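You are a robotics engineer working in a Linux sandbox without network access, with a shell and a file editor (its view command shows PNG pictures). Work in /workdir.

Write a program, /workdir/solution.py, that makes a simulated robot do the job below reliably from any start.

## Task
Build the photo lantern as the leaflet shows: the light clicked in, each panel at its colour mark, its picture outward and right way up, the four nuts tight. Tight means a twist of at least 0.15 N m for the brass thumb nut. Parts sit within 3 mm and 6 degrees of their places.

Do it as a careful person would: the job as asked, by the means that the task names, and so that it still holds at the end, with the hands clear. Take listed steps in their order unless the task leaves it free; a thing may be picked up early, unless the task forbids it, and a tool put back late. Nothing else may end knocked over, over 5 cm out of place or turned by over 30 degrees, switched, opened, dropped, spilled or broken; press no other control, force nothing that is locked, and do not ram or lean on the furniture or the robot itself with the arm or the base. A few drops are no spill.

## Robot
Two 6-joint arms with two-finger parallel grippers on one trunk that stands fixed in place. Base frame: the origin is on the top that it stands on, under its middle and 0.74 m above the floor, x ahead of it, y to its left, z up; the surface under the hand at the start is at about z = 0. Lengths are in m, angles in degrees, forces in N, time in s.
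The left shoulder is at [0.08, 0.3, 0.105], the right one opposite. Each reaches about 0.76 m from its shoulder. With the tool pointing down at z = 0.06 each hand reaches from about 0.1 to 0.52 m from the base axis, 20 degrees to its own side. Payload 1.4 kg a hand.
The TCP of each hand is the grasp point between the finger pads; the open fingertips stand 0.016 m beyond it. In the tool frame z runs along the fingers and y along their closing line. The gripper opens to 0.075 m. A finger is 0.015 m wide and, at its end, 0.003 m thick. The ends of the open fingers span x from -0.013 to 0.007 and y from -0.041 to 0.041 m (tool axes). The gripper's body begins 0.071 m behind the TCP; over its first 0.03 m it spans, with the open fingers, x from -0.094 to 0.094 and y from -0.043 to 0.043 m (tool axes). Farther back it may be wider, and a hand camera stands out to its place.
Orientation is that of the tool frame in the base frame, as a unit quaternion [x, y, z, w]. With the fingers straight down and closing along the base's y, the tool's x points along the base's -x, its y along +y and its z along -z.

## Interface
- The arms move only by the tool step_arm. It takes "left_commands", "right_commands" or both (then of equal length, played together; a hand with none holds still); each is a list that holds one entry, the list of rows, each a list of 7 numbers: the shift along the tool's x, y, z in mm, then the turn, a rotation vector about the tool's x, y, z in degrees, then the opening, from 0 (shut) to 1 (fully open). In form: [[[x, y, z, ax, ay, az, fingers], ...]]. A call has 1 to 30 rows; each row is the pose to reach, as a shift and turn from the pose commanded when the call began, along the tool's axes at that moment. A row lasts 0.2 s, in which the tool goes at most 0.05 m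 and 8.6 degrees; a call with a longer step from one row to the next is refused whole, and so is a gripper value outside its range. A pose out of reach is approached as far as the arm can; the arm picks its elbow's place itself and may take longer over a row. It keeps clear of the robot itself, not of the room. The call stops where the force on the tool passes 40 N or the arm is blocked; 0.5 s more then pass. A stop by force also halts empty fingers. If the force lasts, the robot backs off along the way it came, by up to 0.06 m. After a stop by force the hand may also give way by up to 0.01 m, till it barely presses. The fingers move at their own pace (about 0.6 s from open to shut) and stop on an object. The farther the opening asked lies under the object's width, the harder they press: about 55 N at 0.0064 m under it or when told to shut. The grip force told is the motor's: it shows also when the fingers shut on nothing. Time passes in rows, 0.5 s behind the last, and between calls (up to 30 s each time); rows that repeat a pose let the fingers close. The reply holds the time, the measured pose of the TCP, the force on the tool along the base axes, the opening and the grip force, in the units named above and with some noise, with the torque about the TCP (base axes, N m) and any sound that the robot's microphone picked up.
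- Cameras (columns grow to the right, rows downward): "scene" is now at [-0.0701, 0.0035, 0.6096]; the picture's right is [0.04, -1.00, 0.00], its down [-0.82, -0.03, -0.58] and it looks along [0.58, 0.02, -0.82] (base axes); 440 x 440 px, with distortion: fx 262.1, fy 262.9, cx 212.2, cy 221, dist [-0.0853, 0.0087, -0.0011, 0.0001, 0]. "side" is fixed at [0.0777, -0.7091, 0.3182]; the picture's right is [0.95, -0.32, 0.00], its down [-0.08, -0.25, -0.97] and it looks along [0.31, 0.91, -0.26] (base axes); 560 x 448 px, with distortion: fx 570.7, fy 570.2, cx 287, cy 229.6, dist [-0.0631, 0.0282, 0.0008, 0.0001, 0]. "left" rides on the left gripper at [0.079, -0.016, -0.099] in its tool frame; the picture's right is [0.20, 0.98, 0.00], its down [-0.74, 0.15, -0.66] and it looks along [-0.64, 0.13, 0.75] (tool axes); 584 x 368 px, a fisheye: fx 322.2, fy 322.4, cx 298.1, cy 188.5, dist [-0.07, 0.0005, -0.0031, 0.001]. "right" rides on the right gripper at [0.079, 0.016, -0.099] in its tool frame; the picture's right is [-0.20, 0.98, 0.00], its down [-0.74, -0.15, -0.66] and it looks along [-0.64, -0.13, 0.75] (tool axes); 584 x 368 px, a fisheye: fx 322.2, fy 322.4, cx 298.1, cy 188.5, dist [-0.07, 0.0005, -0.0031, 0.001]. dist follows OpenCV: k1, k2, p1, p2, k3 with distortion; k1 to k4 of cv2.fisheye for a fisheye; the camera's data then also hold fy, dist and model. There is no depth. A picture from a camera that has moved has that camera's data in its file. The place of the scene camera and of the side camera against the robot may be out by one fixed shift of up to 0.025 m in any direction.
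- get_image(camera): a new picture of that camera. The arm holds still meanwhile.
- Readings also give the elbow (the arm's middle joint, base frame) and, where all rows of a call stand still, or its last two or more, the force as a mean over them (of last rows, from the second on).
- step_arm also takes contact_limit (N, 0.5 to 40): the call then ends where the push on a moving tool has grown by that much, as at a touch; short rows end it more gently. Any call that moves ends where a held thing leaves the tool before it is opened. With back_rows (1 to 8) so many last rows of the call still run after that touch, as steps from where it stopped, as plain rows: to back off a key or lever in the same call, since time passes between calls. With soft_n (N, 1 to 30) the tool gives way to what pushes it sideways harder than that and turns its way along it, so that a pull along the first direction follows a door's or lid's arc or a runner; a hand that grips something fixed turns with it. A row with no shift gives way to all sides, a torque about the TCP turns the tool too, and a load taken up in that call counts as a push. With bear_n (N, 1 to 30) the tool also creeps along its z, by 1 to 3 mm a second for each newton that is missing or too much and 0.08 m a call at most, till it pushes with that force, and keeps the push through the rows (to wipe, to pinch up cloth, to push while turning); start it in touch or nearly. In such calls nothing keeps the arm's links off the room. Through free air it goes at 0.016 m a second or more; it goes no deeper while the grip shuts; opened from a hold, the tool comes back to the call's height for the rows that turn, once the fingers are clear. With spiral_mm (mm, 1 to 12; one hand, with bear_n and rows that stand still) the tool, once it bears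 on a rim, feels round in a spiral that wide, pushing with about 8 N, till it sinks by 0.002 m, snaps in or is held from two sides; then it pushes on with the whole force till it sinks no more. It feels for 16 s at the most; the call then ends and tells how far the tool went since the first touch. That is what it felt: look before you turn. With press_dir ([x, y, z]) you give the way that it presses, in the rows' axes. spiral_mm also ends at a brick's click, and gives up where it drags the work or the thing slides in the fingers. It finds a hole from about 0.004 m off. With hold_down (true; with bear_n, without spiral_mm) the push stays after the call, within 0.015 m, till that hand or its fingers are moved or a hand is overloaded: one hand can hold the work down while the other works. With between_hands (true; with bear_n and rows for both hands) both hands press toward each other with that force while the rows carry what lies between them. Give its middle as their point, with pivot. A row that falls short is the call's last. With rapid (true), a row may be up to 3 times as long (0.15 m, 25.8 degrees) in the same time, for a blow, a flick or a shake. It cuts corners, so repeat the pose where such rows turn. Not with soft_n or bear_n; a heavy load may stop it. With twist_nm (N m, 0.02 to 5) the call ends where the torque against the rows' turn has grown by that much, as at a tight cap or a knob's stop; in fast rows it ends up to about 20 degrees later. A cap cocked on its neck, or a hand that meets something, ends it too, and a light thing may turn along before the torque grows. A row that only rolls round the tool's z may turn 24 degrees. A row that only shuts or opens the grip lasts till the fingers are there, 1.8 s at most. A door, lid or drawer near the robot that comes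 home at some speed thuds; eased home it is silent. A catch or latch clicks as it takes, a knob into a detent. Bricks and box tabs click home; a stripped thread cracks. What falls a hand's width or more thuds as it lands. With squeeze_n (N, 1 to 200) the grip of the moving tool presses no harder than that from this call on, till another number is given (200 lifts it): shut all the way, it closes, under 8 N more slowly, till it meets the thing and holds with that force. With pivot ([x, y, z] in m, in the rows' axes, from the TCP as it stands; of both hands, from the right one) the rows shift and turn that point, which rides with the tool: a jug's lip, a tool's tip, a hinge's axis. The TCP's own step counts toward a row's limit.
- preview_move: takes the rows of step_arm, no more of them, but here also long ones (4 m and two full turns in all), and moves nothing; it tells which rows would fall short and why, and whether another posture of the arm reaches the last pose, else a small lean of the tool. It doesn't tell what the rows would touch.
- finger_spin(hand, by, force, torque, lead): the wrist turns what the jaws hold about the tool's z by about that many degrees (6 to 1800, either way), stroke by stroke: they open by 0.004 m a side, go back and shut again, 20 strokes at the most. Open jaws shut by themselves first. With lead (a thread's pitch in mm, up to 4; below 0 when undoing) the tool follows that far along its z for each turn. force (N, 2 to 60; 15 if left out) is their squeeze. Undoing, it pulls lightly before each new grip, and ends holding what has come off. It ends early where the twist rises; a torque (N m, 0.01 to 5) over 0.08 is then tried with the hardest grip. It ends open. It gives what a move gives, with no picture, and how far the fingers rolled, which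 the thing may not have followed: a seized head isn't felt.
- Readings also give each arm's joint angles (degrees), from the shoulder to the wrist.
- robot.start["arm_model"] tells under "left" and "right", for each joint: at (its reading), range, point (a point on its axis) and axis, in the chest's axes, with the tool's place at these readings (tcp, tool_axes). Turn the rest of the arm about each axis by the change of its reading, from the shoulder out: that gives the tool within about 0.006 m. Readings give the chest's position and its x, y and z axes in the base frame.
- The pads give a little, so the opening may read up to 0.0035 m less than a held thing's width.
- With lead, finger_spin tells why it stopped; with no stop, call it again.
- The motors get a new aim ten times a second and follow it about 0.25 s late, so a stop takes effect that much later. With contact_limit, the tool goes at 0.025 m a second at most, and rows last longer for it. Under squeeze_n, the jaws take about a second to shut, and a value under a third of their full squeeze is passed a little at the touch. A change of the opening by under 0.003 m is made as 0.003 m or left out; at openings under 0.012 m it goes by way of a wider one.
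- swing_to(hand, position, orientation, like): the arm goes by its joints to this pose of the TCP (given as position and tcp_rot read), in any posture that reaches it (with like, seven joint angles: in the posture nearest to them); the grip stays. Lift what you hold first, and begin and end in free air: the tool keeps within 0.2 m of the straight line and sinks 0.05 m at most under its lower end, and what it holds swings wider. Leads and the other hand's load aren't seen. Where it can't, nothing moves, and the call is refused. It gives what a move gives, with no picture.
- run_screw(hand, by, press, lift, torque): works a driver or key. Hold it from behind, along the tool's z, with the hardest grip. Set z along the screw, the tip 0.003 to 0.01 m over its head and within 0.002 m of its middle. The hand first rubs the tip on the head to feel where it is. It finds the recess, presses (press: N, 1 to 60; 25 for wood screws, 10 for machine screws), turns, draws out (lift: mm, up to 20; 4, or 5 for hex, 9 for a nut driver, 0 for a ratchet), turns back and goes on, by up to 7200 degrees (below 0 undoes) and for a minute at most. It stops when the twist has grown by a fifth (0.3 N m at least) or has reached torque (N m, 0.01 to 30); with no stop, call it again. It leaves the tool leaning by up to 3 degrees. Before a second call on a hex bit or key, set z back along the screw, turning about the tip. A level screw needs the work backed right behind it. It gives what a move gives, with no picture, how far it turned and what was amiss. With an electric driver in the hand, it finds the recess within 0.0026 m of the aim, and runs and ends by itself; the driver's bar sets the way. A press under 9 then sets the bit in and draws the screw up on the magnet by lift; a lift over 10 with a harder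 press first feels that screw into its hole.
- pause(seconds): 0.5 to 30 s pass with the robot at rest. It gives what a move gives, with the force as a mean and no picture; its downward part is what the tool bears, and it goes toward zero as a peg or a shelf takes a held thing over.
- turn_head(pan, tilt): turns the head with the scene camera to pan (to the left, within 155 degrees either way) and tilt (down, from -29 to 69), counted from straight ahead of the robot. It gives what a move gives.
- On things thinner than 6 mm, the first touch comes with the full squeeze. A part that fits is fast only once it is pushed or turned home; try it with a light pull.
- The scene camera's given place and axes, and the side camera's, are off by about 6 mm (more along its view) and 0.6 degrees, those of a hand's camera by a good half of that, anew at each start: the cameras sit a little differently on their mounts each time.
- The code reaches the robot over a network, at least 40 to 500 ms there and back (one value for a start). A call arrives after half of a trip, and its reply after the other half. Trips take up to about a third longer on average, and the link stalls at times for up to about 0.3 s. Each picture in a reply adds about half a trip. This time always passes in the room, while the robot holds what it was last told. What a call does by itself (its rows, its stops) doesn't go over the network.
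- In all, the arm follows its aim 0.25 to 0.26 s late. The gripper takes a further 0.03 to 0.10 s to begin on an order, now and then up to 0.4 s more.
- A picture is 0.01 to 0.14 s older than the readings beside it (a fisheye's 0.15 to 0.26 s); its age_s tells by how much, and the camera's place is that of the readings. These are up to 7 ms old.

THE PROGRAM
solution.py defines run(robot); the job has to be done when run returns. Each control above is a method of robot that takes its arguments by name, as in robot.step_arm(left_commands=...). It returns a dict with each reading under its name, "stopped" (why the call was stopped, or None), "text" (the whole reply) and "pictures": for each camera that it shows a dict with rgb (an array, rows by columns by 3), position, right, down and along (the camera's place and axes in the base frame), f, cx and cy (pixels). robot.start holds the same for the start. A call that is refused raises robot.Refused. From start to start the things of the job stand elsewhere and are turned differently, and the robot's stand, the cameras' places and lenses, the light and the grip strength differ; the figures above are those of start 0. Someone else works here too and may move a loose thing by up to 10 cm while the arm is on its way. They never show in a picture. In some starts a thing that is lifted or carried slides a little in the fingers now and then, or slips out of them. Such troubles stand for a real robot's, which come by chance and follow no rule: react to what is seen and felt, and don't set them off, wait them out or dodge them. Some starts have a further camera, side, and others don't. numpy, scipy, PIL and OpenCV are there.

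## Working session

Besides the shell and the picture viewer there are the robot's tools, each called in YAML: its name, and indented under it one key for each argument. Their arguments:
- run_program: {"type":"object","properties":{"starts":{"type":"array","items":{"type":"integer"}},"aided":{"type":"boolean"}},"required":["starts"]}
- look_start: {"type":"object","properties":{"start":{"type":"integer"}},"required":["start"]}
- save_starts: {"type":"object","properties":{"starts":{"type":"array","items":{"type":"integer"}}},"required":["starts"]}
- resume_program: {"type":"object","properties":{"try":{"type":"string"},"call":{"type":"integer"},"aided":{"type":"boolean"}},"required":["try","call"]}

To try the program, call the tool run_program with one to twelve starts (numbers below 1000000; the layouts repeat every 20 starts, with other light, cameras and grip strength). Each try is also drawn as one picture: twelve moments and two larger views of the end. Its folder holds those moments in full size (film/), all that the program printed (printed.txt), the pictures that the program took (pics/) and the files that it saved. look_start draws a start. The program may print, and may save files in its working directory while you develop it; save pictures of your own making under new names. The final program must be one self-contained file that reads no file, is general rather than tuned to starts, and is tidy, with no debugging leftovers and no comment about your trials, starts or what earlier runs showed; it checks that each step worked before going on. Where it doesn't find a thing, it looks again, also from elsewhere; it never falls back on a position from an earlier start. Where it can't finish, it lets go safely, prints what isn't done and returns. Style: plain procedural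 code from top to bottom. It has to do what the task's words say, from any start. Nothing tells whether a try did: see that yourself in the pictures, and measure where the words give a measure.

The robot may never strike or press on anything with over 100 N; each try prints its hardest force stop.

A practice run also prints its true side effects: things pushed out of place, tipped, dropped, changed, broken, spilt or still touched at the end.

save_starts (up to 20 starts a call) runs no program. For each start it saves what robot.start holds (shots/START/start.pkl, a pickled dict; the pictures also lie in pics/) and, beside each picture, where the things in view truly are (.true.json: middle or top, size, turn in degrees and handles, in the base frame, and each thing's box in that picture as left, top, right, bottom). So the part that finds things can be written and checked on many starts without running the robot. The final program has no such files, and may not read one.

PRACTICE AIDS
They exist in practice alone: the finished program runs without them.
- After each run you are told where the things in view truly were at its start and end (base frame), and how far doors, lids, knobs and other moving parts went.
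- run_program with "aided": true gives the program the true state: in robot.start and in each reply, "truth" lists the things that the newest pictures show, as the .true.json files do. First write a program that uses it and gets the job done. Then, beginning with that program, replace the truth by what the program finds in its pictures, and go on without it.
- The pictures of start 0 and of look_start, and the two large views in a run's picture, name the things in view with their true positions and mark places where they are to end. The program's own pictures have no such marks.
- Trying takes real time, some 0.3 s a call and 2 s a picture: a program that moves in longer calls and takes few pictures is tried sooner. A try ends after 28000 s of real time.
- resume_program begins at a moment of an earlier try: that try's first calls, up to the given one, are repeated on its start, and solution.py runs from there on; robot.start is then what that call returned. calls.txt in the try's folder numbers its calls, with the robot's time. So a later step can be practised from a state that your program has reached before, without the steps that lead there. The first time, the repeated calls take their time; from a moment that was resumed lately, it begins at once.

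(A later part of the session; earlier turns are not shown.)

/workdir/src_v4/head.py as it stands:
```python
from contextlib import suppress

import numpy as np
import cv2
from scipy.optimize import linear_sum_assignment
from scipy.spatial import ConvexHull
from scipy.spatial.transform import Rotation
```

```bash
cd /workdir && cat src/head.py src/arm.py src/plan.py
```

```text
from contextlib import suppress
from functools import cache
from itertools import product

import numpy as np
import cv2
from scipy.optimize import linear_sum_assignment
from scipy.spatial import ConvexHull
from scipy.spatial.transform import Rotation
# ---------------------------------------------------------------- the arms

HANDS = ("left", "right")
SIDE_OF = {"left": 1, "right": -1}
JOINTS = [0, 1, 3, 4, 5, 6]
# For each joint: its play and its lag from friction (degrees), the give of its link (degrees per N m)
# and the stiffness of its drive (N m per degree).
BACKLASH = np.array([0.13, 0.02, 0.01, 0.01, 0.06, 0.02])
FRICTION = np.array([0.2, 0.3, 0.2, 0.22, 0.22, 0.22])
FLEX = np.array([0, 0.06, 0.14, 0.1, 0.54, 0.49])
STIFFNESS = np.array([1.3, 1.3, 1.3, 0.14, 0.14, 0.14])
OPEN = 75.0

arms = {}
link = {}


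class Failed(Exception):
    """A step that could not be done."""


def other(hand):
    return "left" if hand == "right" else "right"


def read_pose(reply, hand):
    return pose(np.array(reply[hand + "_position"]) * 1000, Rotation.from_quat(reply[hand + "_tcp_rot"]).as_matrix())


def set_up_arms(robot):
    link["robot"] = robot
    link["snapped"] = False
    start = robot.start
    for hand in HANDS:
        model = start["arm_model"][hand]
        home = pose(read_pose(start, hand)[:3, 3], Rotation.from_matrix(np.array(model["tool_axes"]).T).as_matrix())
        at = np.array(model["at"])[JOINTS]
        arms[hand] = {
            "at": at, "home": home, "limits": np.array(model["range"])[JOINTS],
            "points": (np.array(model["point"])[JOINTS] - model["tcp"]) * 1000 + home[:3, 3],
            "axes": unit(np.array(model["axis"])[JOINTS]),
            "mount": inv(home) @ stated_pose(start["pictures"][hand]), "seen_from": home,
            "q": at.copy(), "aim": at.copy(), "goal": at.copy(), "slack": at.copy(), "sag": np.zeros(6),
            "jaws": OPEN, "gap": start[hand + "_opening"] * 1000}


def chain(hand, q):
    """The tool's pose in the robot's frame at joint angles q, with the joints' points and axes."""
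    arm = arms[hand]
    R, shift, points, axes = np.eye(3), np.zeros(3), [], []
    for point, axis, spin in zip(arm["points"], arm["axes"], arm["axes"] * np.radians(q - arm["at"])[:, None]):
        points.append(R @ point + shift)
        axes.append(R @ axis)
        R = R @ cv2.Rodrigues(spin)[0]
        shift = points[-1] - R @ point
    return pose(shift, R) @ arm["home"], np.array(points), np.array(axes)


def jacobian(hand, q, tip=(0, 0, 0)):
    """Shift of a point of the tool (mm) and its turn (degrees) for each degree of each joint."""
    T, points, axes = chain(hand, q)
    return np.vstack([np.radians(np.cross(axes, carry(T, tip) - points)).T, axes.T])


def difference(T, now):
    return np.r_[T[:3, 3] - now[:3, 3], rvec(T[:3, :3] @ now[:3, :3].T)]


def solve(hand, forward, T, q):
    """Joint angles near q at which forward(q) is T, and their margin to the joints' ends."""
    q = np.array(q, float)
    weight = np.array([1, 1, 1, 3, 3, 3])
    for _ in range(25):
        miss = difference(T, forward(q)) * weight
        if np.abs(miss).max() < 0.01:
            limits = arms[hand]["limits"]
            return q, np.minimum(q - limits[:, 0], limits[:, 1] - q).min()
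        J = jacobian(hand, q) * weight[:, None]
        step = np.linalg.solve(J.T @ J + 1e-3 * np.eye(6), J.T @ miss)
        q += step * min(1, 25 / np.abs(step).max())
    return q, -180.0


def note_joints(hand, q):
    """Takes in joint readings; behind each, the link stays put until its play is used up."""
    arms[hand]["q"] = q
    arms[hand]["slack"] = np.clip(arms[hand]["slack"], q - BACKLASH, q + BACKLASH)


def note_reply(reply):
    """Blends the rounded readings of the tool's pose and of the joints."""
    weight = np.array([14, 14, 14, 28, 28, 28])
    for hand in HANDS:
        q = np.array(reply[hand + "_joint angles"])[JOINTS]
        J = jacobian(hand, q) * weight[:, None]
        miss = difference(read_pose(reply, hand), chain(hand, q)[0]) * weight
        note_joints(hand, q + np.linalg.solve(J.T @ J + 25 ** 2 * np.eye(6), J.T @ miss))
        arms[hand]["gap"] = reply[hand + "_opening"] * 1000
        arms[hand]["force"] = np.array(reply[hand + "_contact_force"])
        arms[hand]["torque"] = np.array(reply[hand + "_ft_torque"])
    sounds = " ".join(line for line in reply["text"].splitlines() if line.startswith("heard"))
    link["snapped"] |= "snap" in sounds or "click" in sounds
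    return reply


def take_up_aim(hand):
    """After a stop the commanded pose is unknown, so it is set anew to where the arm is."""
    arm = arms[hand]
    arm["aim"], arm["goal"] = arm["q"].copy(), arm["q"].copy()
    T = chain(hand, arm["aim"])[0]
    try:
        note_reply(link["robot"].swing_to(hand=hand, position=(T[:3, 3] / 1000).tolist(),
                                          orientation=Rotation.from_matrix(T[:3, :3]).as_quat().tolist(),
                                          like=np.insert(arm["aim"], 2, 0).tolist()))
    except link["robot"].Refused:
        arm["aim"] = arm["q"] + arm["sag"]
    log("   took up aim", arm["aim"] - arm["q"])  #DBG


def play(hand, aims, jaws=None, **options):
    """Sends joint aims as rows, with one opening (mm) or one for each row."""
    arm = arms[hand]
    jaws = np.broadcast_to(arm["jaws"] if jaws is None else jaws, len(aims))
    while len(aims):
        back = inv(chain(hand, arm["aim"])[0])
        moves = np.array([six(back @ chain(hand, q)[0]) for q in aims[:30]])
        turns = np.r_[np.linalg.norm(np.diff(moves[:, 3:], axis=0), axis=1), np.inf]
        n = 1 + np.argmax(turns > (25 if options.get("rapid") else 8.5))
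        part, aims, gaps, jaws = aims[:n], aims[n:], jaws[:n], jaws[n:]
        rows = np.c_[moves[:n], np.clip(gaps / OPEN, 0, 1)].tolist()
        try:
            reply = link["robot"].step_arm(**{hand + "_commands": [rows]}, **options)
        except link["robot"].Refused as reason:
            arm["goal"] = arm["aim"] - arm["sag"]
            raise Failed("a move of the %s arm was refused: %s" % (hand, reason))
        held_back = arm["aim"] - arm["q"]
        held_back -= np.clip(held_back, -3 * FRICTION, 3 * FRICTION)
        for q in part[:-1]:
            note_joints(hand, np.clip(arm["q"], q - held_back - FRICTION, q - held_back + FRICTION))
        note_reply(reply)
        arm["aim"], arm["jaws"] = np.array(part[-1]), gaps[-1]
        log_reply(hand, reply)  #DBG
        if reply["stopped"] or "out of reach" in reply["text"]:
            take_up_aim(hand)
            raise Failed("the %s arm was stopped: %s" % (hand, reply["stopped"] or "out of reach"))


def in_rows(hand, start, aims, shift=40.0, spin=7.5):
    """The aims, with others put between them wherever a step is too long for one row."""
    rows, before = [], chain(hand, start)[0]
    for q in aims:
        after = chain(hand, q)[0]
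        step = difference(after, before)
        n = int(max(np.linalg.norm(step[:3]) / shift, np.linalg.norm(step[3:]) / spin)) + 1
        rows += list(np.linspace(start, q, n + 1)[1:])
        start, before = q, after
    return rows


def lead_along(hand, path):
    """Aims that take the joints along a path, leading each by its play and by what friction and load hold it back."""
    arm = arms[hand]
    last = arm["goal"]
    lead = np.clip(arm["aim"] - last - arm["sag"], -FRICTION, FRICTION)
    trail = first_trail = arm["slack"] - arm["q"]
    aims = []
    for q in path:
        lead = np.clip(lead + 2 * (q - last), -FRICTION, FRICTION)
        trail = np.clip(trail - 2 * (q - last), -BACKLASH, BACKLASH)
        arm["goal"], last = q + first_trail - trail, q
        aims.append(np.clip(arm["goal"] + lead + arm["sag"], arm["limits"][:, 0] + 0.3, arm["limits"][:, 1] - 0.3))
    return aims


def follow(hand, path, jaws=None):
    play(hand, in_rows(hand, arms[hand]["aim"], lead_along(hand, path + path[-1:])), jaws)


def learn_sag(hand, gain=0.6):
    """After a move through free air: what the joints still lack is put down to the load."""
    arm = arms[hand]
    arm["sag"] += gain * np.clip(arm["goal"] - arm["q"], -1, 1)


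def set_jaws(hand, gap, **options):
    play(hand, [arms[hand]["aim"]] * 3, gap, **options)


# ---------------------------------------------------------------- reach, clearance and routes

def facing(yaw, lean=0.0, spin=0.0):
    """Fingers leaning from straight down toward the bearing yaw, then turned by spin about themselves."""
    return turn(yaw) @ rot((0, -lean, 0)) @ turn(spin) @ rot((0, 180, 0))


def lifted(T, height):
    return pose((0, 0, height)) @ T


def foot_of(hand):
    return carry(from_robot(), arms[hand]["points"][0])


def bearing(hand, point):
    """Bearing of a point of the kit's frame from an arm's foot."""
    return heading(np.array(point[:2]) - foot_of(hand)[:2])


def nearest_hands(point):
    return sorted(HANDS, key=lambda hand: np.linalg.norm(foot_of(hand)[:2] - point[:2]))


def reach(hand, T, near=None):
    """Joint readings that put the tool at T, and their margin to the joints' ends."""
    plain = inv(from_robot()) @ T
    if near is None:
        ahead = heading(carry(plain, (-44, 0, -170)) - arms[hand]["points"][0])
        spin = wrap(np.degrees(np.arctan2(-plain[0, 1], plain[1, 1])) - ahead)
        guess = (-SIDE_OF[hand] * ahead, 15, 85, 60, 90, SIDE_OF[hand] * spin)
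        near, margin = solve(hand, lambda q: chain(hand, q)[0], plain, guess)
        if margin < -12:
            return near, margin
    return solve(hand, lambda q: tool_at(hand, q), T, near)


def need(hand, T, near=None):
    q, margin = reach(hand, T, arms[hand]["goal"] if near is None else near)
    if margin < 0:
        raise Failed("a pose is out of the %s arm's reach" % hand)
    return q


def obstacles(hand, later=()):
    """All that an arm can run into: by name the things that it doesn't hold, by number the other arm's parts.

    The other arm counts where it is and in its later postures."""
    parts = {name: (thing["shape"], place_of(name)) for name, thing in things.items() if thing["hand"] != hand}
    arm = arms[other(hand)]
    parts.update(enumerate(part for q in (arm["q"], *later) for part in arm_parts(other(hand), q, arm["jaws"])))
    return parts


def fixtures():
    """The things that no hand holds."""
    return {name: (thing["shape"], place_of(name)) for name, thing in things.items() if not thing["hand"]}


def distance(points, shape):
    return min((points @ planes[:, :3].T + planes[:, 3]).max(1).min() for planes in shape["solids"])


def room_at(points, name):
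    """How far points of the kit's frame stay from a thing."""
    return distance(carry(inv(place_of(name)), points), things[name]["shape"])


def clearance(hand, q, gap, around, close=(), load=True):
    """How far the arm and its load stay from the obstacles, up to 30 mm; those it works on count as 7 mm farther."""
    moving = arm_parts(hand, q, gap)
    moving += [(thing["shape"], moving[0][1] @ in_holder(name))
               for name, thing in things.items() if load and thing["hand"] == hand]
    carried = np.arange(len(moving)) >= 8
    centres = np.array([carry(T, shape["centre"]) for shape, T in moving])
    radii = np.array([shape["radius"] for shape, _ in moving])
    upper_arm = carry(from_robot(), np.linspace(*chain(hand, q)[1][1:3], 8))
    least = min(30, distance(carry(inv(moving[0][1]), upper_arm), CAMERAS[hand]) - 36)
    for name, (shape, T) in around.items():
        back = inv(T)
        extra = 7 if name in close else 0 if isinstance(name, str) else -30 if shape is JOINT else -12
        local = carry(back, centres)
        bounds = np.min([(local @ planes[:, :3].T + planes[:, 3]).max(1) for planes in shape["solids"]], 0) - radii
        extra += 30 * ((name == "robot") & carried)
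        for k in np.nonzero(bounds + extra < least)[0]:
            part, between = moving[k][0], back @ moving[k][1]
            least = min(least, extra[k] + distance(carry(between, part["points"]), shape),
                        extra[k] + distance(carry(inv(between), shape["points"]), part))
    return least


def joint_path(hand, q0, q1):
    ends = difference(chain(hand, q1)[0], chain(hand, q0)[0])
    n = int(max(np.linalg.norm(ends[:3]) / 26, np.linalg.norm(ends[3:]) / 6.5, np.abs(q1 - q0).max() / 6)) + 1
    return list(np.linspace(q0, q1, n + 1)[1:])


def straight_path(hand, T, step=12.0, start=None):
    q = arms[hand]["goal"] if start is None else start
    T0 = tool_at(hand, q)
    way = difference(T, T0)
    n = int(max(np.linalg.norm(way[:3]) / step, np.linalg.norm(way[3:]) / 6)) + 1
    path = []
    for k in range(1, n + 1):
        q = need(hand, pose(T0[:3, 3] + way[:3] * k / n, rot(way[3:] * k / n) @ T0[:3, :3]), q)
        path.append(q)
    return path


def glide(hand, T, step=12.0, jaws=None):
    """To T in a straight line, by so many mm a row."""
    follow(hand, straight_path(hand, T, step), jaws)


def rest_joints(hand):
    foot = foot_of(hand)
    return reach(hand, pose((foot[0] + 235, foot[1], 250), facing(0, 28)))[0]


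def raised(hand, q):
    """Postures above q and back toward the arm's foot, leaning as far forward as the wrist needs for their height."""
    T = tool_at(hand, q)
    ahead = turn(bearing(hand, T[:3, 3]))
    found = []
    for back, height in ((0, 30), (0, 75), (0, 130), (50, 40), (90, 110)):
        for lean in (0, 10, 22, 36):
            R = ahead @ rot((0, -lean, 0)) @ ahead.T @ T[:3, :3]
            above, margin = reach(hand, pose(T[:3, 3] + ahead @ (-back, 0, height), R), q)
            if margin > 1:
                found.append(above)
                break
    return found


def draw_off(hand, rise, jaws=None):
    """Lifts a hand straight up; it leans forward where the wrist needs that."""
    T = tool(hand)
    ahead = turn(bearing(hand, T[:3, 3]))
    path = [arms[hand]["goal"]]
    lean = 0.0
    for height in np.linspace(0, rise, int(rise / 8) + 2)[1:]:
        for lean in lean + np.arange(5) * 2.0:
            R = ahead @ rot((0, -lean, 0)) @ ahead.T @ T[:3, :3]
            q, margin = reach(hand, pose(T[:3, 3] + (0, 0, height), R), path[-1])
            if margin > 0.5:
                path.append(q)
                break
    follow(hand, path[1:] or path, jaws)


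def route(hand, goal, gap):
    """The shortest way to the joint angles goal, by a few postures between, that keeps clear of everything."""
    around = obstacles(hand)
    starts, ends = [arms[hand]["goal"], *raised(hand, arms[hand]["goal"])], [goal, *raised(hand, goal)]
    nodes = starts + ends + [rest_joints(hand)]
    last, rest = len(starts), len(nodes) - 1
    limits = [(tool_at(hand, q)[:3, 3], clearance(hand, q, gap, around) - 1.5) for q in (starts[0], goal)]
    if limits[1][1] < -3:
        raise Failed("the %s arm has no room at its goal" % hand)

    @cache
    def slack_of(a, b, growth):
        """The room that is lacking from one posture to another, where more is wanted the farther from both ends."""
        slack = 0.0
        for q in np.linspace(nodes[a], nodes[b], 2 * len(joint_path(hand, nodes[a], nodes[b])) + 1)[1:]:
            point = tool_at(hand, q)[:3, 3]
            wanted = min(18, *(room + growth * np.linalg.norm(point - end) for end, room in limits))
            slack = min(slack, clearance(hand, q, gap, around) - wanted)
            if slack < -6:
                break
        return slack

    ways = [list(dict.fromkeys([0, a, *middle, b, last])) for a in range(last) for b in range(last, rest)
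            for middle in ((), (rest,))]
    ways.sort(key=lambda way: sum(np.linalg.norm(nodes[a] - nodes[b]) + 4 for a, b in zip(way, way[1:])))
    for growth, least in ((0.12, 0), (0.12, -3), (0.12, -6), (0.03, -3)):
        for way in ways:
            if all(slack_of(a, b, growth) >= least for a, b in zip(way, way[1:])):
                log("   route", hand, way, growth, least)  #DBG
                return [q for a, b in zip(way, way[1:]) for q in joint_path(hand, nodes[a], nodes[b]) + [nodes[b]]]
    raise Failed("the %s arm found no free way" % hand)


def load_of(hand):
    return [name for name in things if holder(name) == hand]


def come_clear(hand):
    """Lifts a hand straight up for as long as it, or what it holds, is within something."""
    around = {name: part for name, part in fixtures().items() if name not in BOUNDS}
    for _ in range(6):
        if clearance(hand, arms[hand]["goal"], arms[hand]["gap"], around) < min(
                0, clearance(hand, arms[hand]["goal"], arms[hand]["gap"], {})):
            log("   come clear", hand)  #DBG
            draw_off(hand, 20)


def travel(hand, goal, jaws=None, make_way=True):
    """Through free air to a pose or to joint angles; the other arm is parked first if it is in the way."""
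    if np.ndim(goal) == 2:
        goal = need(hand, goal, reach(hand, goal)[0])
    come_clear(hand)
    gap = arms[hand]["gap"] if jaws is None else jaws
    try:
        path = route(hand, goal, gap)
    except Failed:
        if not make_way or load_of(other(hand)):
            raise
        log("   make way", hand)  #DBG
        rest(other(hand), 40, False)
        path = route(hand, goal, gap)
    follow(hand, path, jaws)
    learn_sag(hand)


def rest(hand, aside=0.0, make_way=True):
    """Parks an arm high up, swung outward by at least so many degrees."""
    q = rest_joints(hand)
    q[0] = min(q[0] - aside, arms[hand]["goal"][0]) if np.abs(arms[hand]["goal"] - q)[1:].max() < 3 else q[0] - aside
    if np.abs(arms[hand]["goal"] - q).max() > 3:
        travel(hand, q, None, make_way)


def view_pose(hand, target, R, distance, below=14.0):
    """Tool pose with the axes R whose camera sees target at this distance, so many degrees clear of its axis."""
    way = rot((below, 0, 0)) @ (0, 0, 1)
    return pose(np.array(target, float) - R @ carry(mount_of(hand), way * distance), R)


def in_view(hand, q, name):
    """The points of a thing's edges, in the kit's frame, that a hand's camera would see from the joint angles q."""
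    parts = blockers_for(hand, q)
    shape, T = parts[name]
    seen = visible_pieces(link["robot"].start["pictures"][hand], shape, T, all_but(parts, name))
    return carry(tool_at(hand, q) @ mount_of(hand) @ T, seen[:, :3])


def go_and_watch(hand, target, names, later=(), distances=(170, 205, 240, 280, 330)):
    """Takes an empty hand to where its camera sees most of the named things near the point target."""
    around = obstacles(hand, later)
    views = []
    for yaw in bearing(hand, target) + np.array([0, 30, -30, 60, -60]):
        for lean in (14, 28, 42, 55, 66):
            for distance in distances:
                q, margin = reach(hand, view_pose(hand, target, facing(yaw, lean), distance, 12))
                if margin < 2 or clearance(hand, q, OPEN, around) < 16:
                    continue
                score = (150 / distance) ** 2
                for name in names:
                    off = np.linalg.norm(in_view(hand, q, name) - target, axis=1)
                    score *= (0.5 + (1 / (1 + (off / 40) ** 2)).sum()) ** (1.5 / len(names))
                views.append((-score, yaw, lean, distance, q))
                break
    for view in sorted(views, key=lambda view: view[0])[:5]:
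        log("   watch", hand, names, np.array(view[:4]))  #DBG
        try:
            travel(hand, view[-1], OPEN, False)
            return True
        except Failed:
            continue
    return False
```

```bash
cd /workdir && cat src/hold.py
```

```text
# ---------------------------------------------------------------- picking up and fitting in

PAD = np.array([-2.0, 0.0, 7.5])
# Heights over an opening: to carry a part there, and to line it up.
CARRY, HOVER = 22.0, 3.5
# How far a part may have slid in the fingers, along the tool's axes, and the base in its frame.
SLIDE = np.array([7.0, 0.3, 7.0, 0.5, 7.0, 0.5])
BASE_PLAY = np.array([0.5, 0.5, 0.03, 0.03, 0.03, 0.4])
GROUND = ("board", "room")
# Bearings of a hand's fingers against that of its arm, the best first.
ASIDE = np.array([0, 20, -20, 40, -40, 60, -60, 80, -80, 100, -100])
# The hands and poses with which the part now in work was gripped; a new attempt prefers others.
tried = []


def grip(point, yaw, lean):
    """The tool's pose, in a part's frame, with its pads at point."""
    return pose(point, facing(yaw, lean)) @ pose(-PAD)


def short_of(name, G, distance):
    """The tool's pose so far short of a grip: above it, or straight back from the edge of a fallen panel."""
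    T = place_of(name) @ G
    return T @ pose((0, 0, -distance)) if things[name].get("fallen") else lifted(T, distance)


def askew(name, G):
    """The room that a part with flat faces needs between fingers that don't lie square to them."""
    return 10 * KINDS[kind_of(name)]["flat"] * np.sqrt(max(1 - np.max(G[:3, 1] ** 2), 0))


def ease_at(hand, stops, gap, around, close, least):
    """How easily a hand takes some poses: 1 with ample reach and room. It gives up once that is under least."""
    score, joints = 1.0, []
    for T in stops:
        q, margin = reach(hand, T)
        joints.append(q)
        score = min(score, margin / 5)
        if score <= least:
            return score
    for q in joints:
        score = min(score, clearance(hand, q, gap, around, close, False) / 9)
        if score <= least:
            break
    return score


def choose_grip(name, options, fall, close, least=0.25):
    """The first of the options (hand, grip, goal) with reach, room and a view at both ends, or else the best."""
    start, around, kind = place_of(name), fixtures(), KINDS[kind_of(name)]
    best, at_start = (least, None), {}
    for hand, G, goal in options:
        room = (kind["width"] + min(kind["spare"], 12) + askew(name, G), around, (name, *close), best[0])
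        key = (hand, G.tobytes())
        if key not in at_start:
            stops = [short_of(name, G, kind["rise"] * k) for k in (0, 1, 0.5)]
            score = ease_at(hand, stops, *room)
            if score > best[0]:
                score = min(score, 0.3 + len(in_view(hand, reach(hand, stops[1])[0], name)) / 50)
            at_start[key] = score, 0.6 ** sum(hand == used and np.abs(difference(stops[0], T)).max() < 14 for used, T in tried)
        score, freshness = at_start[key]
        if score * freshness > best[0]:
            score = min(score, ease_at(hand, [lifted(goal @ G, fall * k) for k in (0, 1, 0.5)], *room))
        if score * freshness > best[0]:
            best = (score * freshness, (hand, G, goal))
            if best[0] >= 1:
                break
    if best[1] is None:
        raise Failed("no way was found to hold the %s" % name)
    tried.append((best[1][0], start @ best[1][1]))
    log("grip", name, best[0], best[1][0], "fingers", (start @ best[1][1])[:3, 2], best[1][1][:3, 3])  #DBG
    return best[1]


def take_hold(hand, name, point):
    """Notes a thing as held at its point: the pads centre it and square it to themselves."""
    kind = KINDS[kind_of(name)]
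    things[name].update(start=place_of(name), width=min(arms[hand]["gap"], kind["width"]))
    X = inv(tool(hand)) @ place_of(name)
    across = X[1, :3]
    if kind["flat"]:
        k = (np.abs(across) / kind["shape"]["points"].max(0)).argmax()
        squared = np.eye(3)[k] * np.sign(across[k])
    else:
        squared = unit(across * (1, 1, 0))
    R = X[:3, :3] @ rot(unit(np.cross(squared, across)) * np.degrees(np.arccos(min(squared @ across, 1))))
    log("   held at", carry(X, point), "gap", arms[hand]["gap"], np.degrees(np.cross(squared, across)))  #DBG
    T = pose(carry(X, point) * (1, 0, 1), R) @ pose(-np.array(point))
    put(name, T, along_axes(T, (1.5, 0.25, 1.5, 0.4, 1.5, 0.4 if kind["flat"] else 1.5)), hand, middle=point)


def pick(hand, name, G):
    """Grips a thing, looking at it from a little way off and again between the fingers.

    Then it is lifted, or else the other hand, which held it, lets go."""
    kind, giver = KINDS[kind_of(name)], holder(name)
    width, rise, doubt = kind["width"], kind["rise"], doubt_of(name, kind["doubt"])
    narrow = width + kind["spare"] + askew(name, G)
    if not giver:
        rest(other(hand), 40 * (place_of(name)[1, 3] * SIDE_OF[hand] < 0))
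    above = need(hand, short_of(name, G, rise), reach(hand, place_of(name) @ G)[0])
    around = obstacles(hand)
    wide = [gap for gap in (OPEN, (OPEN + narrow) / 2) if clearance(hand, above, gap, around, [name]) > 10]
    travel(hand, above, (wide + [narrow])[0])
    loosen(name, doubt)
    if not observe([hand], name, doubt=doubt * 9):
        raise Failed("the %s wasn't where it had been" % name)
    for tolerance in (2.4, 3.2, 4.0):
        glide(hand, short_of(name, G, rise), jaws=narrow)
        glide(hand, short_of(name, G, rise * 0.45), 7)
        learn_sag(hand, 0.7)
        glide(hand, place_of(name) @ G, 5)
        learn_sag(hand, 0.3)
        loosen(name, doubt / 9)
        if sight([look(hand)], name, doubt * 4) == 0:
            break
        log("   arrived", difference(place_of(name) @ G, tool(hand)))  #DBG
        if np.linalg.norm(difference(place_of(name) @ G, tool(hand))[:3]) < tolerance:
            set_jaws(hand, 0)
            if max(width - 4.5, 0.4) < arms[hand]["gap"] < width + 1.5 + 2 * askew(name, G):
                take_hold(hand, name, carry(G, PAD))
                if giver:
                    set_jaws(giver, narrow)
                    glide(giver, tool(giver) @ pose((0, 0, -rise)), 7)
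                else:
                    draw_off(hand, 28)
                return check_hold(name)
            log("   bad gap", arms[hand]["gap"])  #DBG
            set_jaws(hand, narrow)
            break
    glide(hand, short_of(name, G, rise), 8)
    raise Failed("the %s wasn't gripped" % name)


def holding(name, T):
    """The tool's pose that puts the held thing at T."""
    return T @ inv(in_holder(name))


def check_hold(name):
    gap, width = arms[holder(name)]["gap"], things[name]["width"]
    if gap < max(width - 3, width / 2):
        raise Failed("the %s left the fingers" % name)


def measure_held(name, others=()):
    """Looks with both cameras at how the held thing lies in the fingers, and at the things it is to meet."""
    hand = holder(name)
    check_hold(name)
    loosen(name, doubt_of(name, SLIDE / 7))
    if not observe((hand, other(hand)), name, *others, doubt=doubt_of(name, SLIDE)):
        raise Failed("the %s isn't seen in the fingers" % name)


def bring(name, goal, height, others, later=()):
    """Takes the held thing to a height over its goal, and has the other hand watch it there."""
    hand = holder(name)
    if np.linalg.norm(off_goal(name, goal)[:2]) < 12:
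        glide(hand, holding(name, lifted(goal, height + CARRY)), 7)
    else:
        travel(hand, holding(name, lifted(goal, height + CARRY)))
    check_hold(name)
    later = [*later, *(need(hand, holding(name, lifted(goal, z))) for z in (height / 2, 0))]
    go_and_watch(other(hand), goal[:3, 3] + (0, 0, height + 10), [name, *others], later)
    measure_held(name, [thing for thing in others if thing != "base"])


def ramp_to(hand, q, gain):
    """Comes down to q the same way each time, so that friction leaves the same lag, and learns that lag."""
    arm = arms[hand]
    rise = jacobian(hand, q)[2]
    ways = np.where(np.abs(rise) > 0.4, np.sign(rise), 1)
    aim = q + arm["sag"] - ways * FRICTION
    aims = [aim + ways * (0.8, 1, 1, 0.9, 0.9, 0.9) * k for k in (1, 1, 1, 0.75, 0.5, 0.25, 0, 0, 0)]
    arm["goal"] = q
    play(hand, in_rows(hand, arm["aim"], np.clip(aims, arm["limits"][:, 0] + 0.2, arm["limits"][:, 1] - 0.2)))
    arm["sag"] += gain * np.clip(q - arm["q"], -0.8, 0.8)


def off_goal(name, T, point=(0, 0, 0)):
    return carry(place_of(name), point) - carry(T, point)


def depth_in(name, T, point=(0, 0, 0)):
    """How far a point of the held thing is down in the opening at T; 0 if it is beside it."""
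    off = off_goal(name, T, point)
    log("   depth", off, arms[holder(name)]["force"])  #DBG
    return -off[2] if np.hypot(off[0], off[1]) < 4 else 0.0


def sink(name, goal, points, tolerance, depth, others=()):
    """Brings points of the held thing just over their places at goal(), and lowers it by the shoulder alone.

    The other joints stay stuck where they are, so the thing comes down where it was measured.
    Returns how far it went in."""
    hand = holder(name)
    arm = arms[hand]
    points = np.array(points, float)
    shoulder = np.eye(6)[1]
    for n in range(18):
        q = need(hand, holding(name, goal()))
        shoulder_up = shoulder / jacobian(hand, q, carry(in_holder(name), points[0]))[2, 1]
        ramp_to(hand, q + shoulder_up * (HOVER + 2 * (n < 2)), max(0.8 / (1 + 0.4 * n), 0.25))
        if n == 1:
            measure_held(name, others)
        down = tool_at(hand, arm["q"] + shoulder * (q - arm["q"])) @ in_holder(name)
        miss = (carry(down, points) - carry(goal(), points)) @ goal()[:3, :2]
        log("   home", n, miss.ravel(), "z", off_goal(name, goal(), points[0])[2].round(1))  #DBG
        if n > 1 and (np.abs(miss) < np.array(tolerance) * (1 + n / 16)).all():
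            break
    way = shoulder_up * (off_goal(name, goal(), points[0])[2] + depth)
    arm["goal"] = arm["q"] - way
    play(hand, [arm["aim"] - way * k for k in (0.2, 0.4, 0.6, 0.8, 1, 1)])
    return depth_in(name, goal(), points[0])


def wiggle(name, T, size, spin, pivot=(0, 0, 0)):
    """Circles the held thing's aim round T, so that it can fall into a hole that it stands on."""
    hand = holder(name)
    path = [arms[hand]["goal"]]
    for k in range(25):
        r, a = min(1, (k + 1) / 8, (24 - k) / 5), k * np.pi / 4
        shake = pose(r * np.multiply(size, (np.cos(a), np.sin(a), 0)), turn(r * spin * np.sin(0.7 * a)))
        path.append(need(hand, holding(name, T @ pose(pivot) @ shake @ pose(-np.array(pivot))), path[-1]))
    follow(hand, path[1:])
    loosen("base", BASE_PLAY)


def enter(name, goal, points, tolerance, depth, enough, others=()):
    """Sinks the held thing into the opening at goal(), feeling round for it after a miss."""
    for attempt in range(5):
        if sink(name, goal, points, tolerance, depth, others) > enough:
            return
        wiggle(name, lifted(goal(), -depth), 2.5 + attempt / 2, 1.5)
        if depth_in(name, goal(), points[0]) > enough:
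            return
        glide(holder(name), holding(name, lifted(goal(), 9)))
    raise Failed("the %s didn't go in" % name)


def lower(name, T):
    """Lowers a held thing, which is guided, to T; wiggles it where it hangs."""
    hand = holder(name)
    stuck = 0
    while off_goal(name, T)[2] > 1.2 + 2.5 * stuck:
        if stuck == 4:
            raise Failed("the %s stuck on its way down" % name)
        level = max(off_goal(name, T)[2] - (18 if stuck else 32), 0)
        glide(hand, holding(name, lifted(T, level - 2.5)), 7)
        if off_goal(name, T)[2] - level > (3 if level else 1.2):
            stuck += 1
            wiggle(name, lifted(T, max(off_goal(name, T)[2] - 6, -3)), 1 + stuck / 2, 1.0 + stuck)
        log("   lower", level, difference(place_of(name), T), arms[hand]["force"], stuck)  #DBG


def press(hand, tip, force, rows=6):
    """Leans the joints' aims off their places so that a point of the tool pushes straight down with force."""
    arm = arms[hand]
    torques = np.degrees(jacobian(hand, arm["q"], tip)[2]) * -force / 1000
    aim = np.clip(arm["q"] + arm["sag"] + torques / STIFFNESS, arm["limits"][:, 0] + 0.2, arm["limits"][:, 1] - 0.2)
    arm["goal"] = arm["q"].copy()
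    play(hand, in_rows(hand, arm["aim"], np.linspace(arm["aim"], aim, rows + 1)[1:]))


def ease(hand):
    """Takes the aims back to where the joints are, so that the hand pushes on nothing."""
    arm = arms[hand]
    arm["goal"] = arm["q"].copy()
    play(hand, in_rows(hand, arm["aim"], np.linspace(arm["aim"], arm["q"] + arm["sag"], 4)[1:]))


def resting(name, R, spot):
    """The pose, with the axes R, in which a part touches the ground at spot."""
    shape = things[name]["shape"]
    return pose(spot - (*(R @ shape["centre"])[:2], (shape["points"] @ R[2]).min()), R)


def touch_down(name, goal):
    """Takes the held part to its goal on the mat, going on downward till it must have touched."""
    hand = holder(name)
    travel(hand, holding(name, lifted(goal, 25)))
    check_hold(name)
    observe([hand], name, doubt=doubt_of(name, SLIDE))
    glide(hand, holding(name, lifted(goal, 7)), 6)
    learn_sag(hand, 1.0)
    glide(hand, holding(name, lifted(goal, -4)), 2.5)
    log("   touch down", difference(place_of(name), goal), arms[hand]["force"])  #DBG


def let_go(name, sigma, rise, spare=10.0):
    """Opens the fingers a little and draws them off upward."""
    hand = holder(name)
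    ease(hand)
    put(name, place_of(name), sigma)
    loosen("base", BASE_PLAY)
    set_jaws(hand, things[name]["width"] + spare)
    draw_off(hand, rise)


def free_spots(name, hand):
    """The places on the mat, on a hand's own side, with the most room round them."""
    around = all_but(fixtures(), name, "board", *BOUNDS)
    size = things[name]["shape"]["radius"]
    spots = [np.array([x, y * SIDE_OF[hand], MAT_TOP]) for x in (-55, -25, -80) for y in (185, 150, 220, 255, 285)]
    room = [min(65, *(distance(carry(inv(T), [spot + (0, 0, 10)]), shape) - size for shape, T in around))
            for spot in spots]
    return [spots[k] for k in np.argsort(-np.array(room), kind="stable")[:3] if room[k] > 12 - size / 5]


def tipping_grips(name, end, change, along=0.0, roll=0.0):
    """Ways to take a part near its middle and set it on a free spot with one end (1 or -1) tipped upward by change.

    A hand leans farthest both ways when it faces well aside of its arm, so that is how the part is set down."""
    start, kind = place_of(name), KINDS[kind_of(name)]
    options = []
    for hand in nearest_hands(start[:3, 3]):
        if 25 < tilt_of(start) < 155:
            yaws = [(heading(way * end * start[:3, 2]), way) for way in (-1, 1)]
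        else:
            yaws = heading(start[:3, 0]) + np.arange(4) * 90 if kind["flat"] else bearing(hand, start[:3, 3]) + ASIDE
            yaws = [(yaw, way) for yaw in yaws for way in ((-1, 1) if change else (1,))]
        for spot, (yaw, way) in product(free_spots(name, hand), yaws):
            for last in [8 + way * 44] if change > 45 else (22, 10, 32, 0, -12, 42, 54, -26):
                first, point = last - way * change, np.array([0, 0, kind["grip"] + along])
                R = turn(roll) @ start[:3, :3].T @ facing(yaw, first)
                for lean in (first, last):
                    up = R @ facing(0, lean)[2]
                    point += up * max(13.3 + lean / 40 - point @ up + (kind["shape"]["points"] @ up).min(), 0)
                options += [(hand, pose(point, R) @ pose(-PAD),
                             resting(name, facing(bearing(hand, spot) + off, last) @ R.T, spot))
                            for off in (65, -65, 80, -80) + (30, -30) * (change <= 45)]
    return options


def put_down(name, goals=()):
    """Sets the held part on the mat, at a goal or else just as it is held, lets go, and looks how it lies."""
    spots = free_spots(name, holder(name))
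    for goal in [*goals, *(resting(name, place_of(name)[:3, :3], spot) for spot in spots)]:
        with suppress(Failed):
            touch_down(name, goal)
            break
    else:
        raise Failed("the %s couldn't be set down" % name)
    let_go(name, (2, 2, 1, 1, 1, 1), KINDS[kind_of(name)]["rise"] + 25 * (name in POSTS), 14)
    middle = carry(place_of(name), things[name]["shape"]["centre"])
    yaw = heading(place_of(name)[:3, 2 if 25 < tilt_of(goal) < 155 else 0])
    if not inspect(name, ways_to_lie(kind_of(name), *middle[:2], yaw)):
        raise Failed("the %s isn't where it was set down" % name)


def set_aside(name):
    """Tips a part upward by up to a quarter turn, or else lays it where it can be taken better."""
    tilt = tilt_of(place_of(name))
    tips, moves = [(1, tilt - 90 * (tilt > 135) - short) for short in (6, 14)], [(1, 0)]
    if name in POSTS and tilt > 25:
        tips = [(1, tilt - 6)] + [(-1, 174 - tilt)] * (tilt > 86)
        moves = [(1, tilt - 90, along, roll) for roll in (0, 15, -15, 30, -30) for along in (0, 20, -20, 36, -36)]
    try:
        options = [option for way in tips if tilt > 25 for option in tipping_grips(name, *way)]
        hand, G, goal = choose_grip(name, options, 25, GROUND, 0.65)
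    except Failed:
        hand, G, goal = choose_grip(name, (option for way in moves for option in tipping_grips(name, *way)), 25, GROUND)
    things[name].pop("goal", None)
    pick(hand, name, G)
    put_down(name, [goal @ pose(R=turn(rvec(G @ in_holder(name))[2]))])


def take(name, grips_for, fall, close):
    """Picks a part up, unless it is held so already, with one of the grips (hand, grip, goal) for the way it stands.

    One that has fallen over or stands out of reach is first set aside."""
    if holder(name):
        if "goal" in things[name]:
            return
        put_down(name)
    for attempt in range(6):
        start = place_of(name)
        try:
            least = 0.7 if name in NUTS and not attempt else 0.25
            hand, G, goal = choose_grip(name, grips_for(start) if tilt_of(start) < 25 else [], fall, close, least)
        except Failed:
            set_aside(name)
            continue
        things[name]["goal"] = goal
        return pick(hand, name, G)
    raise Failed("the %s couldn't be stood upright" % name)
```

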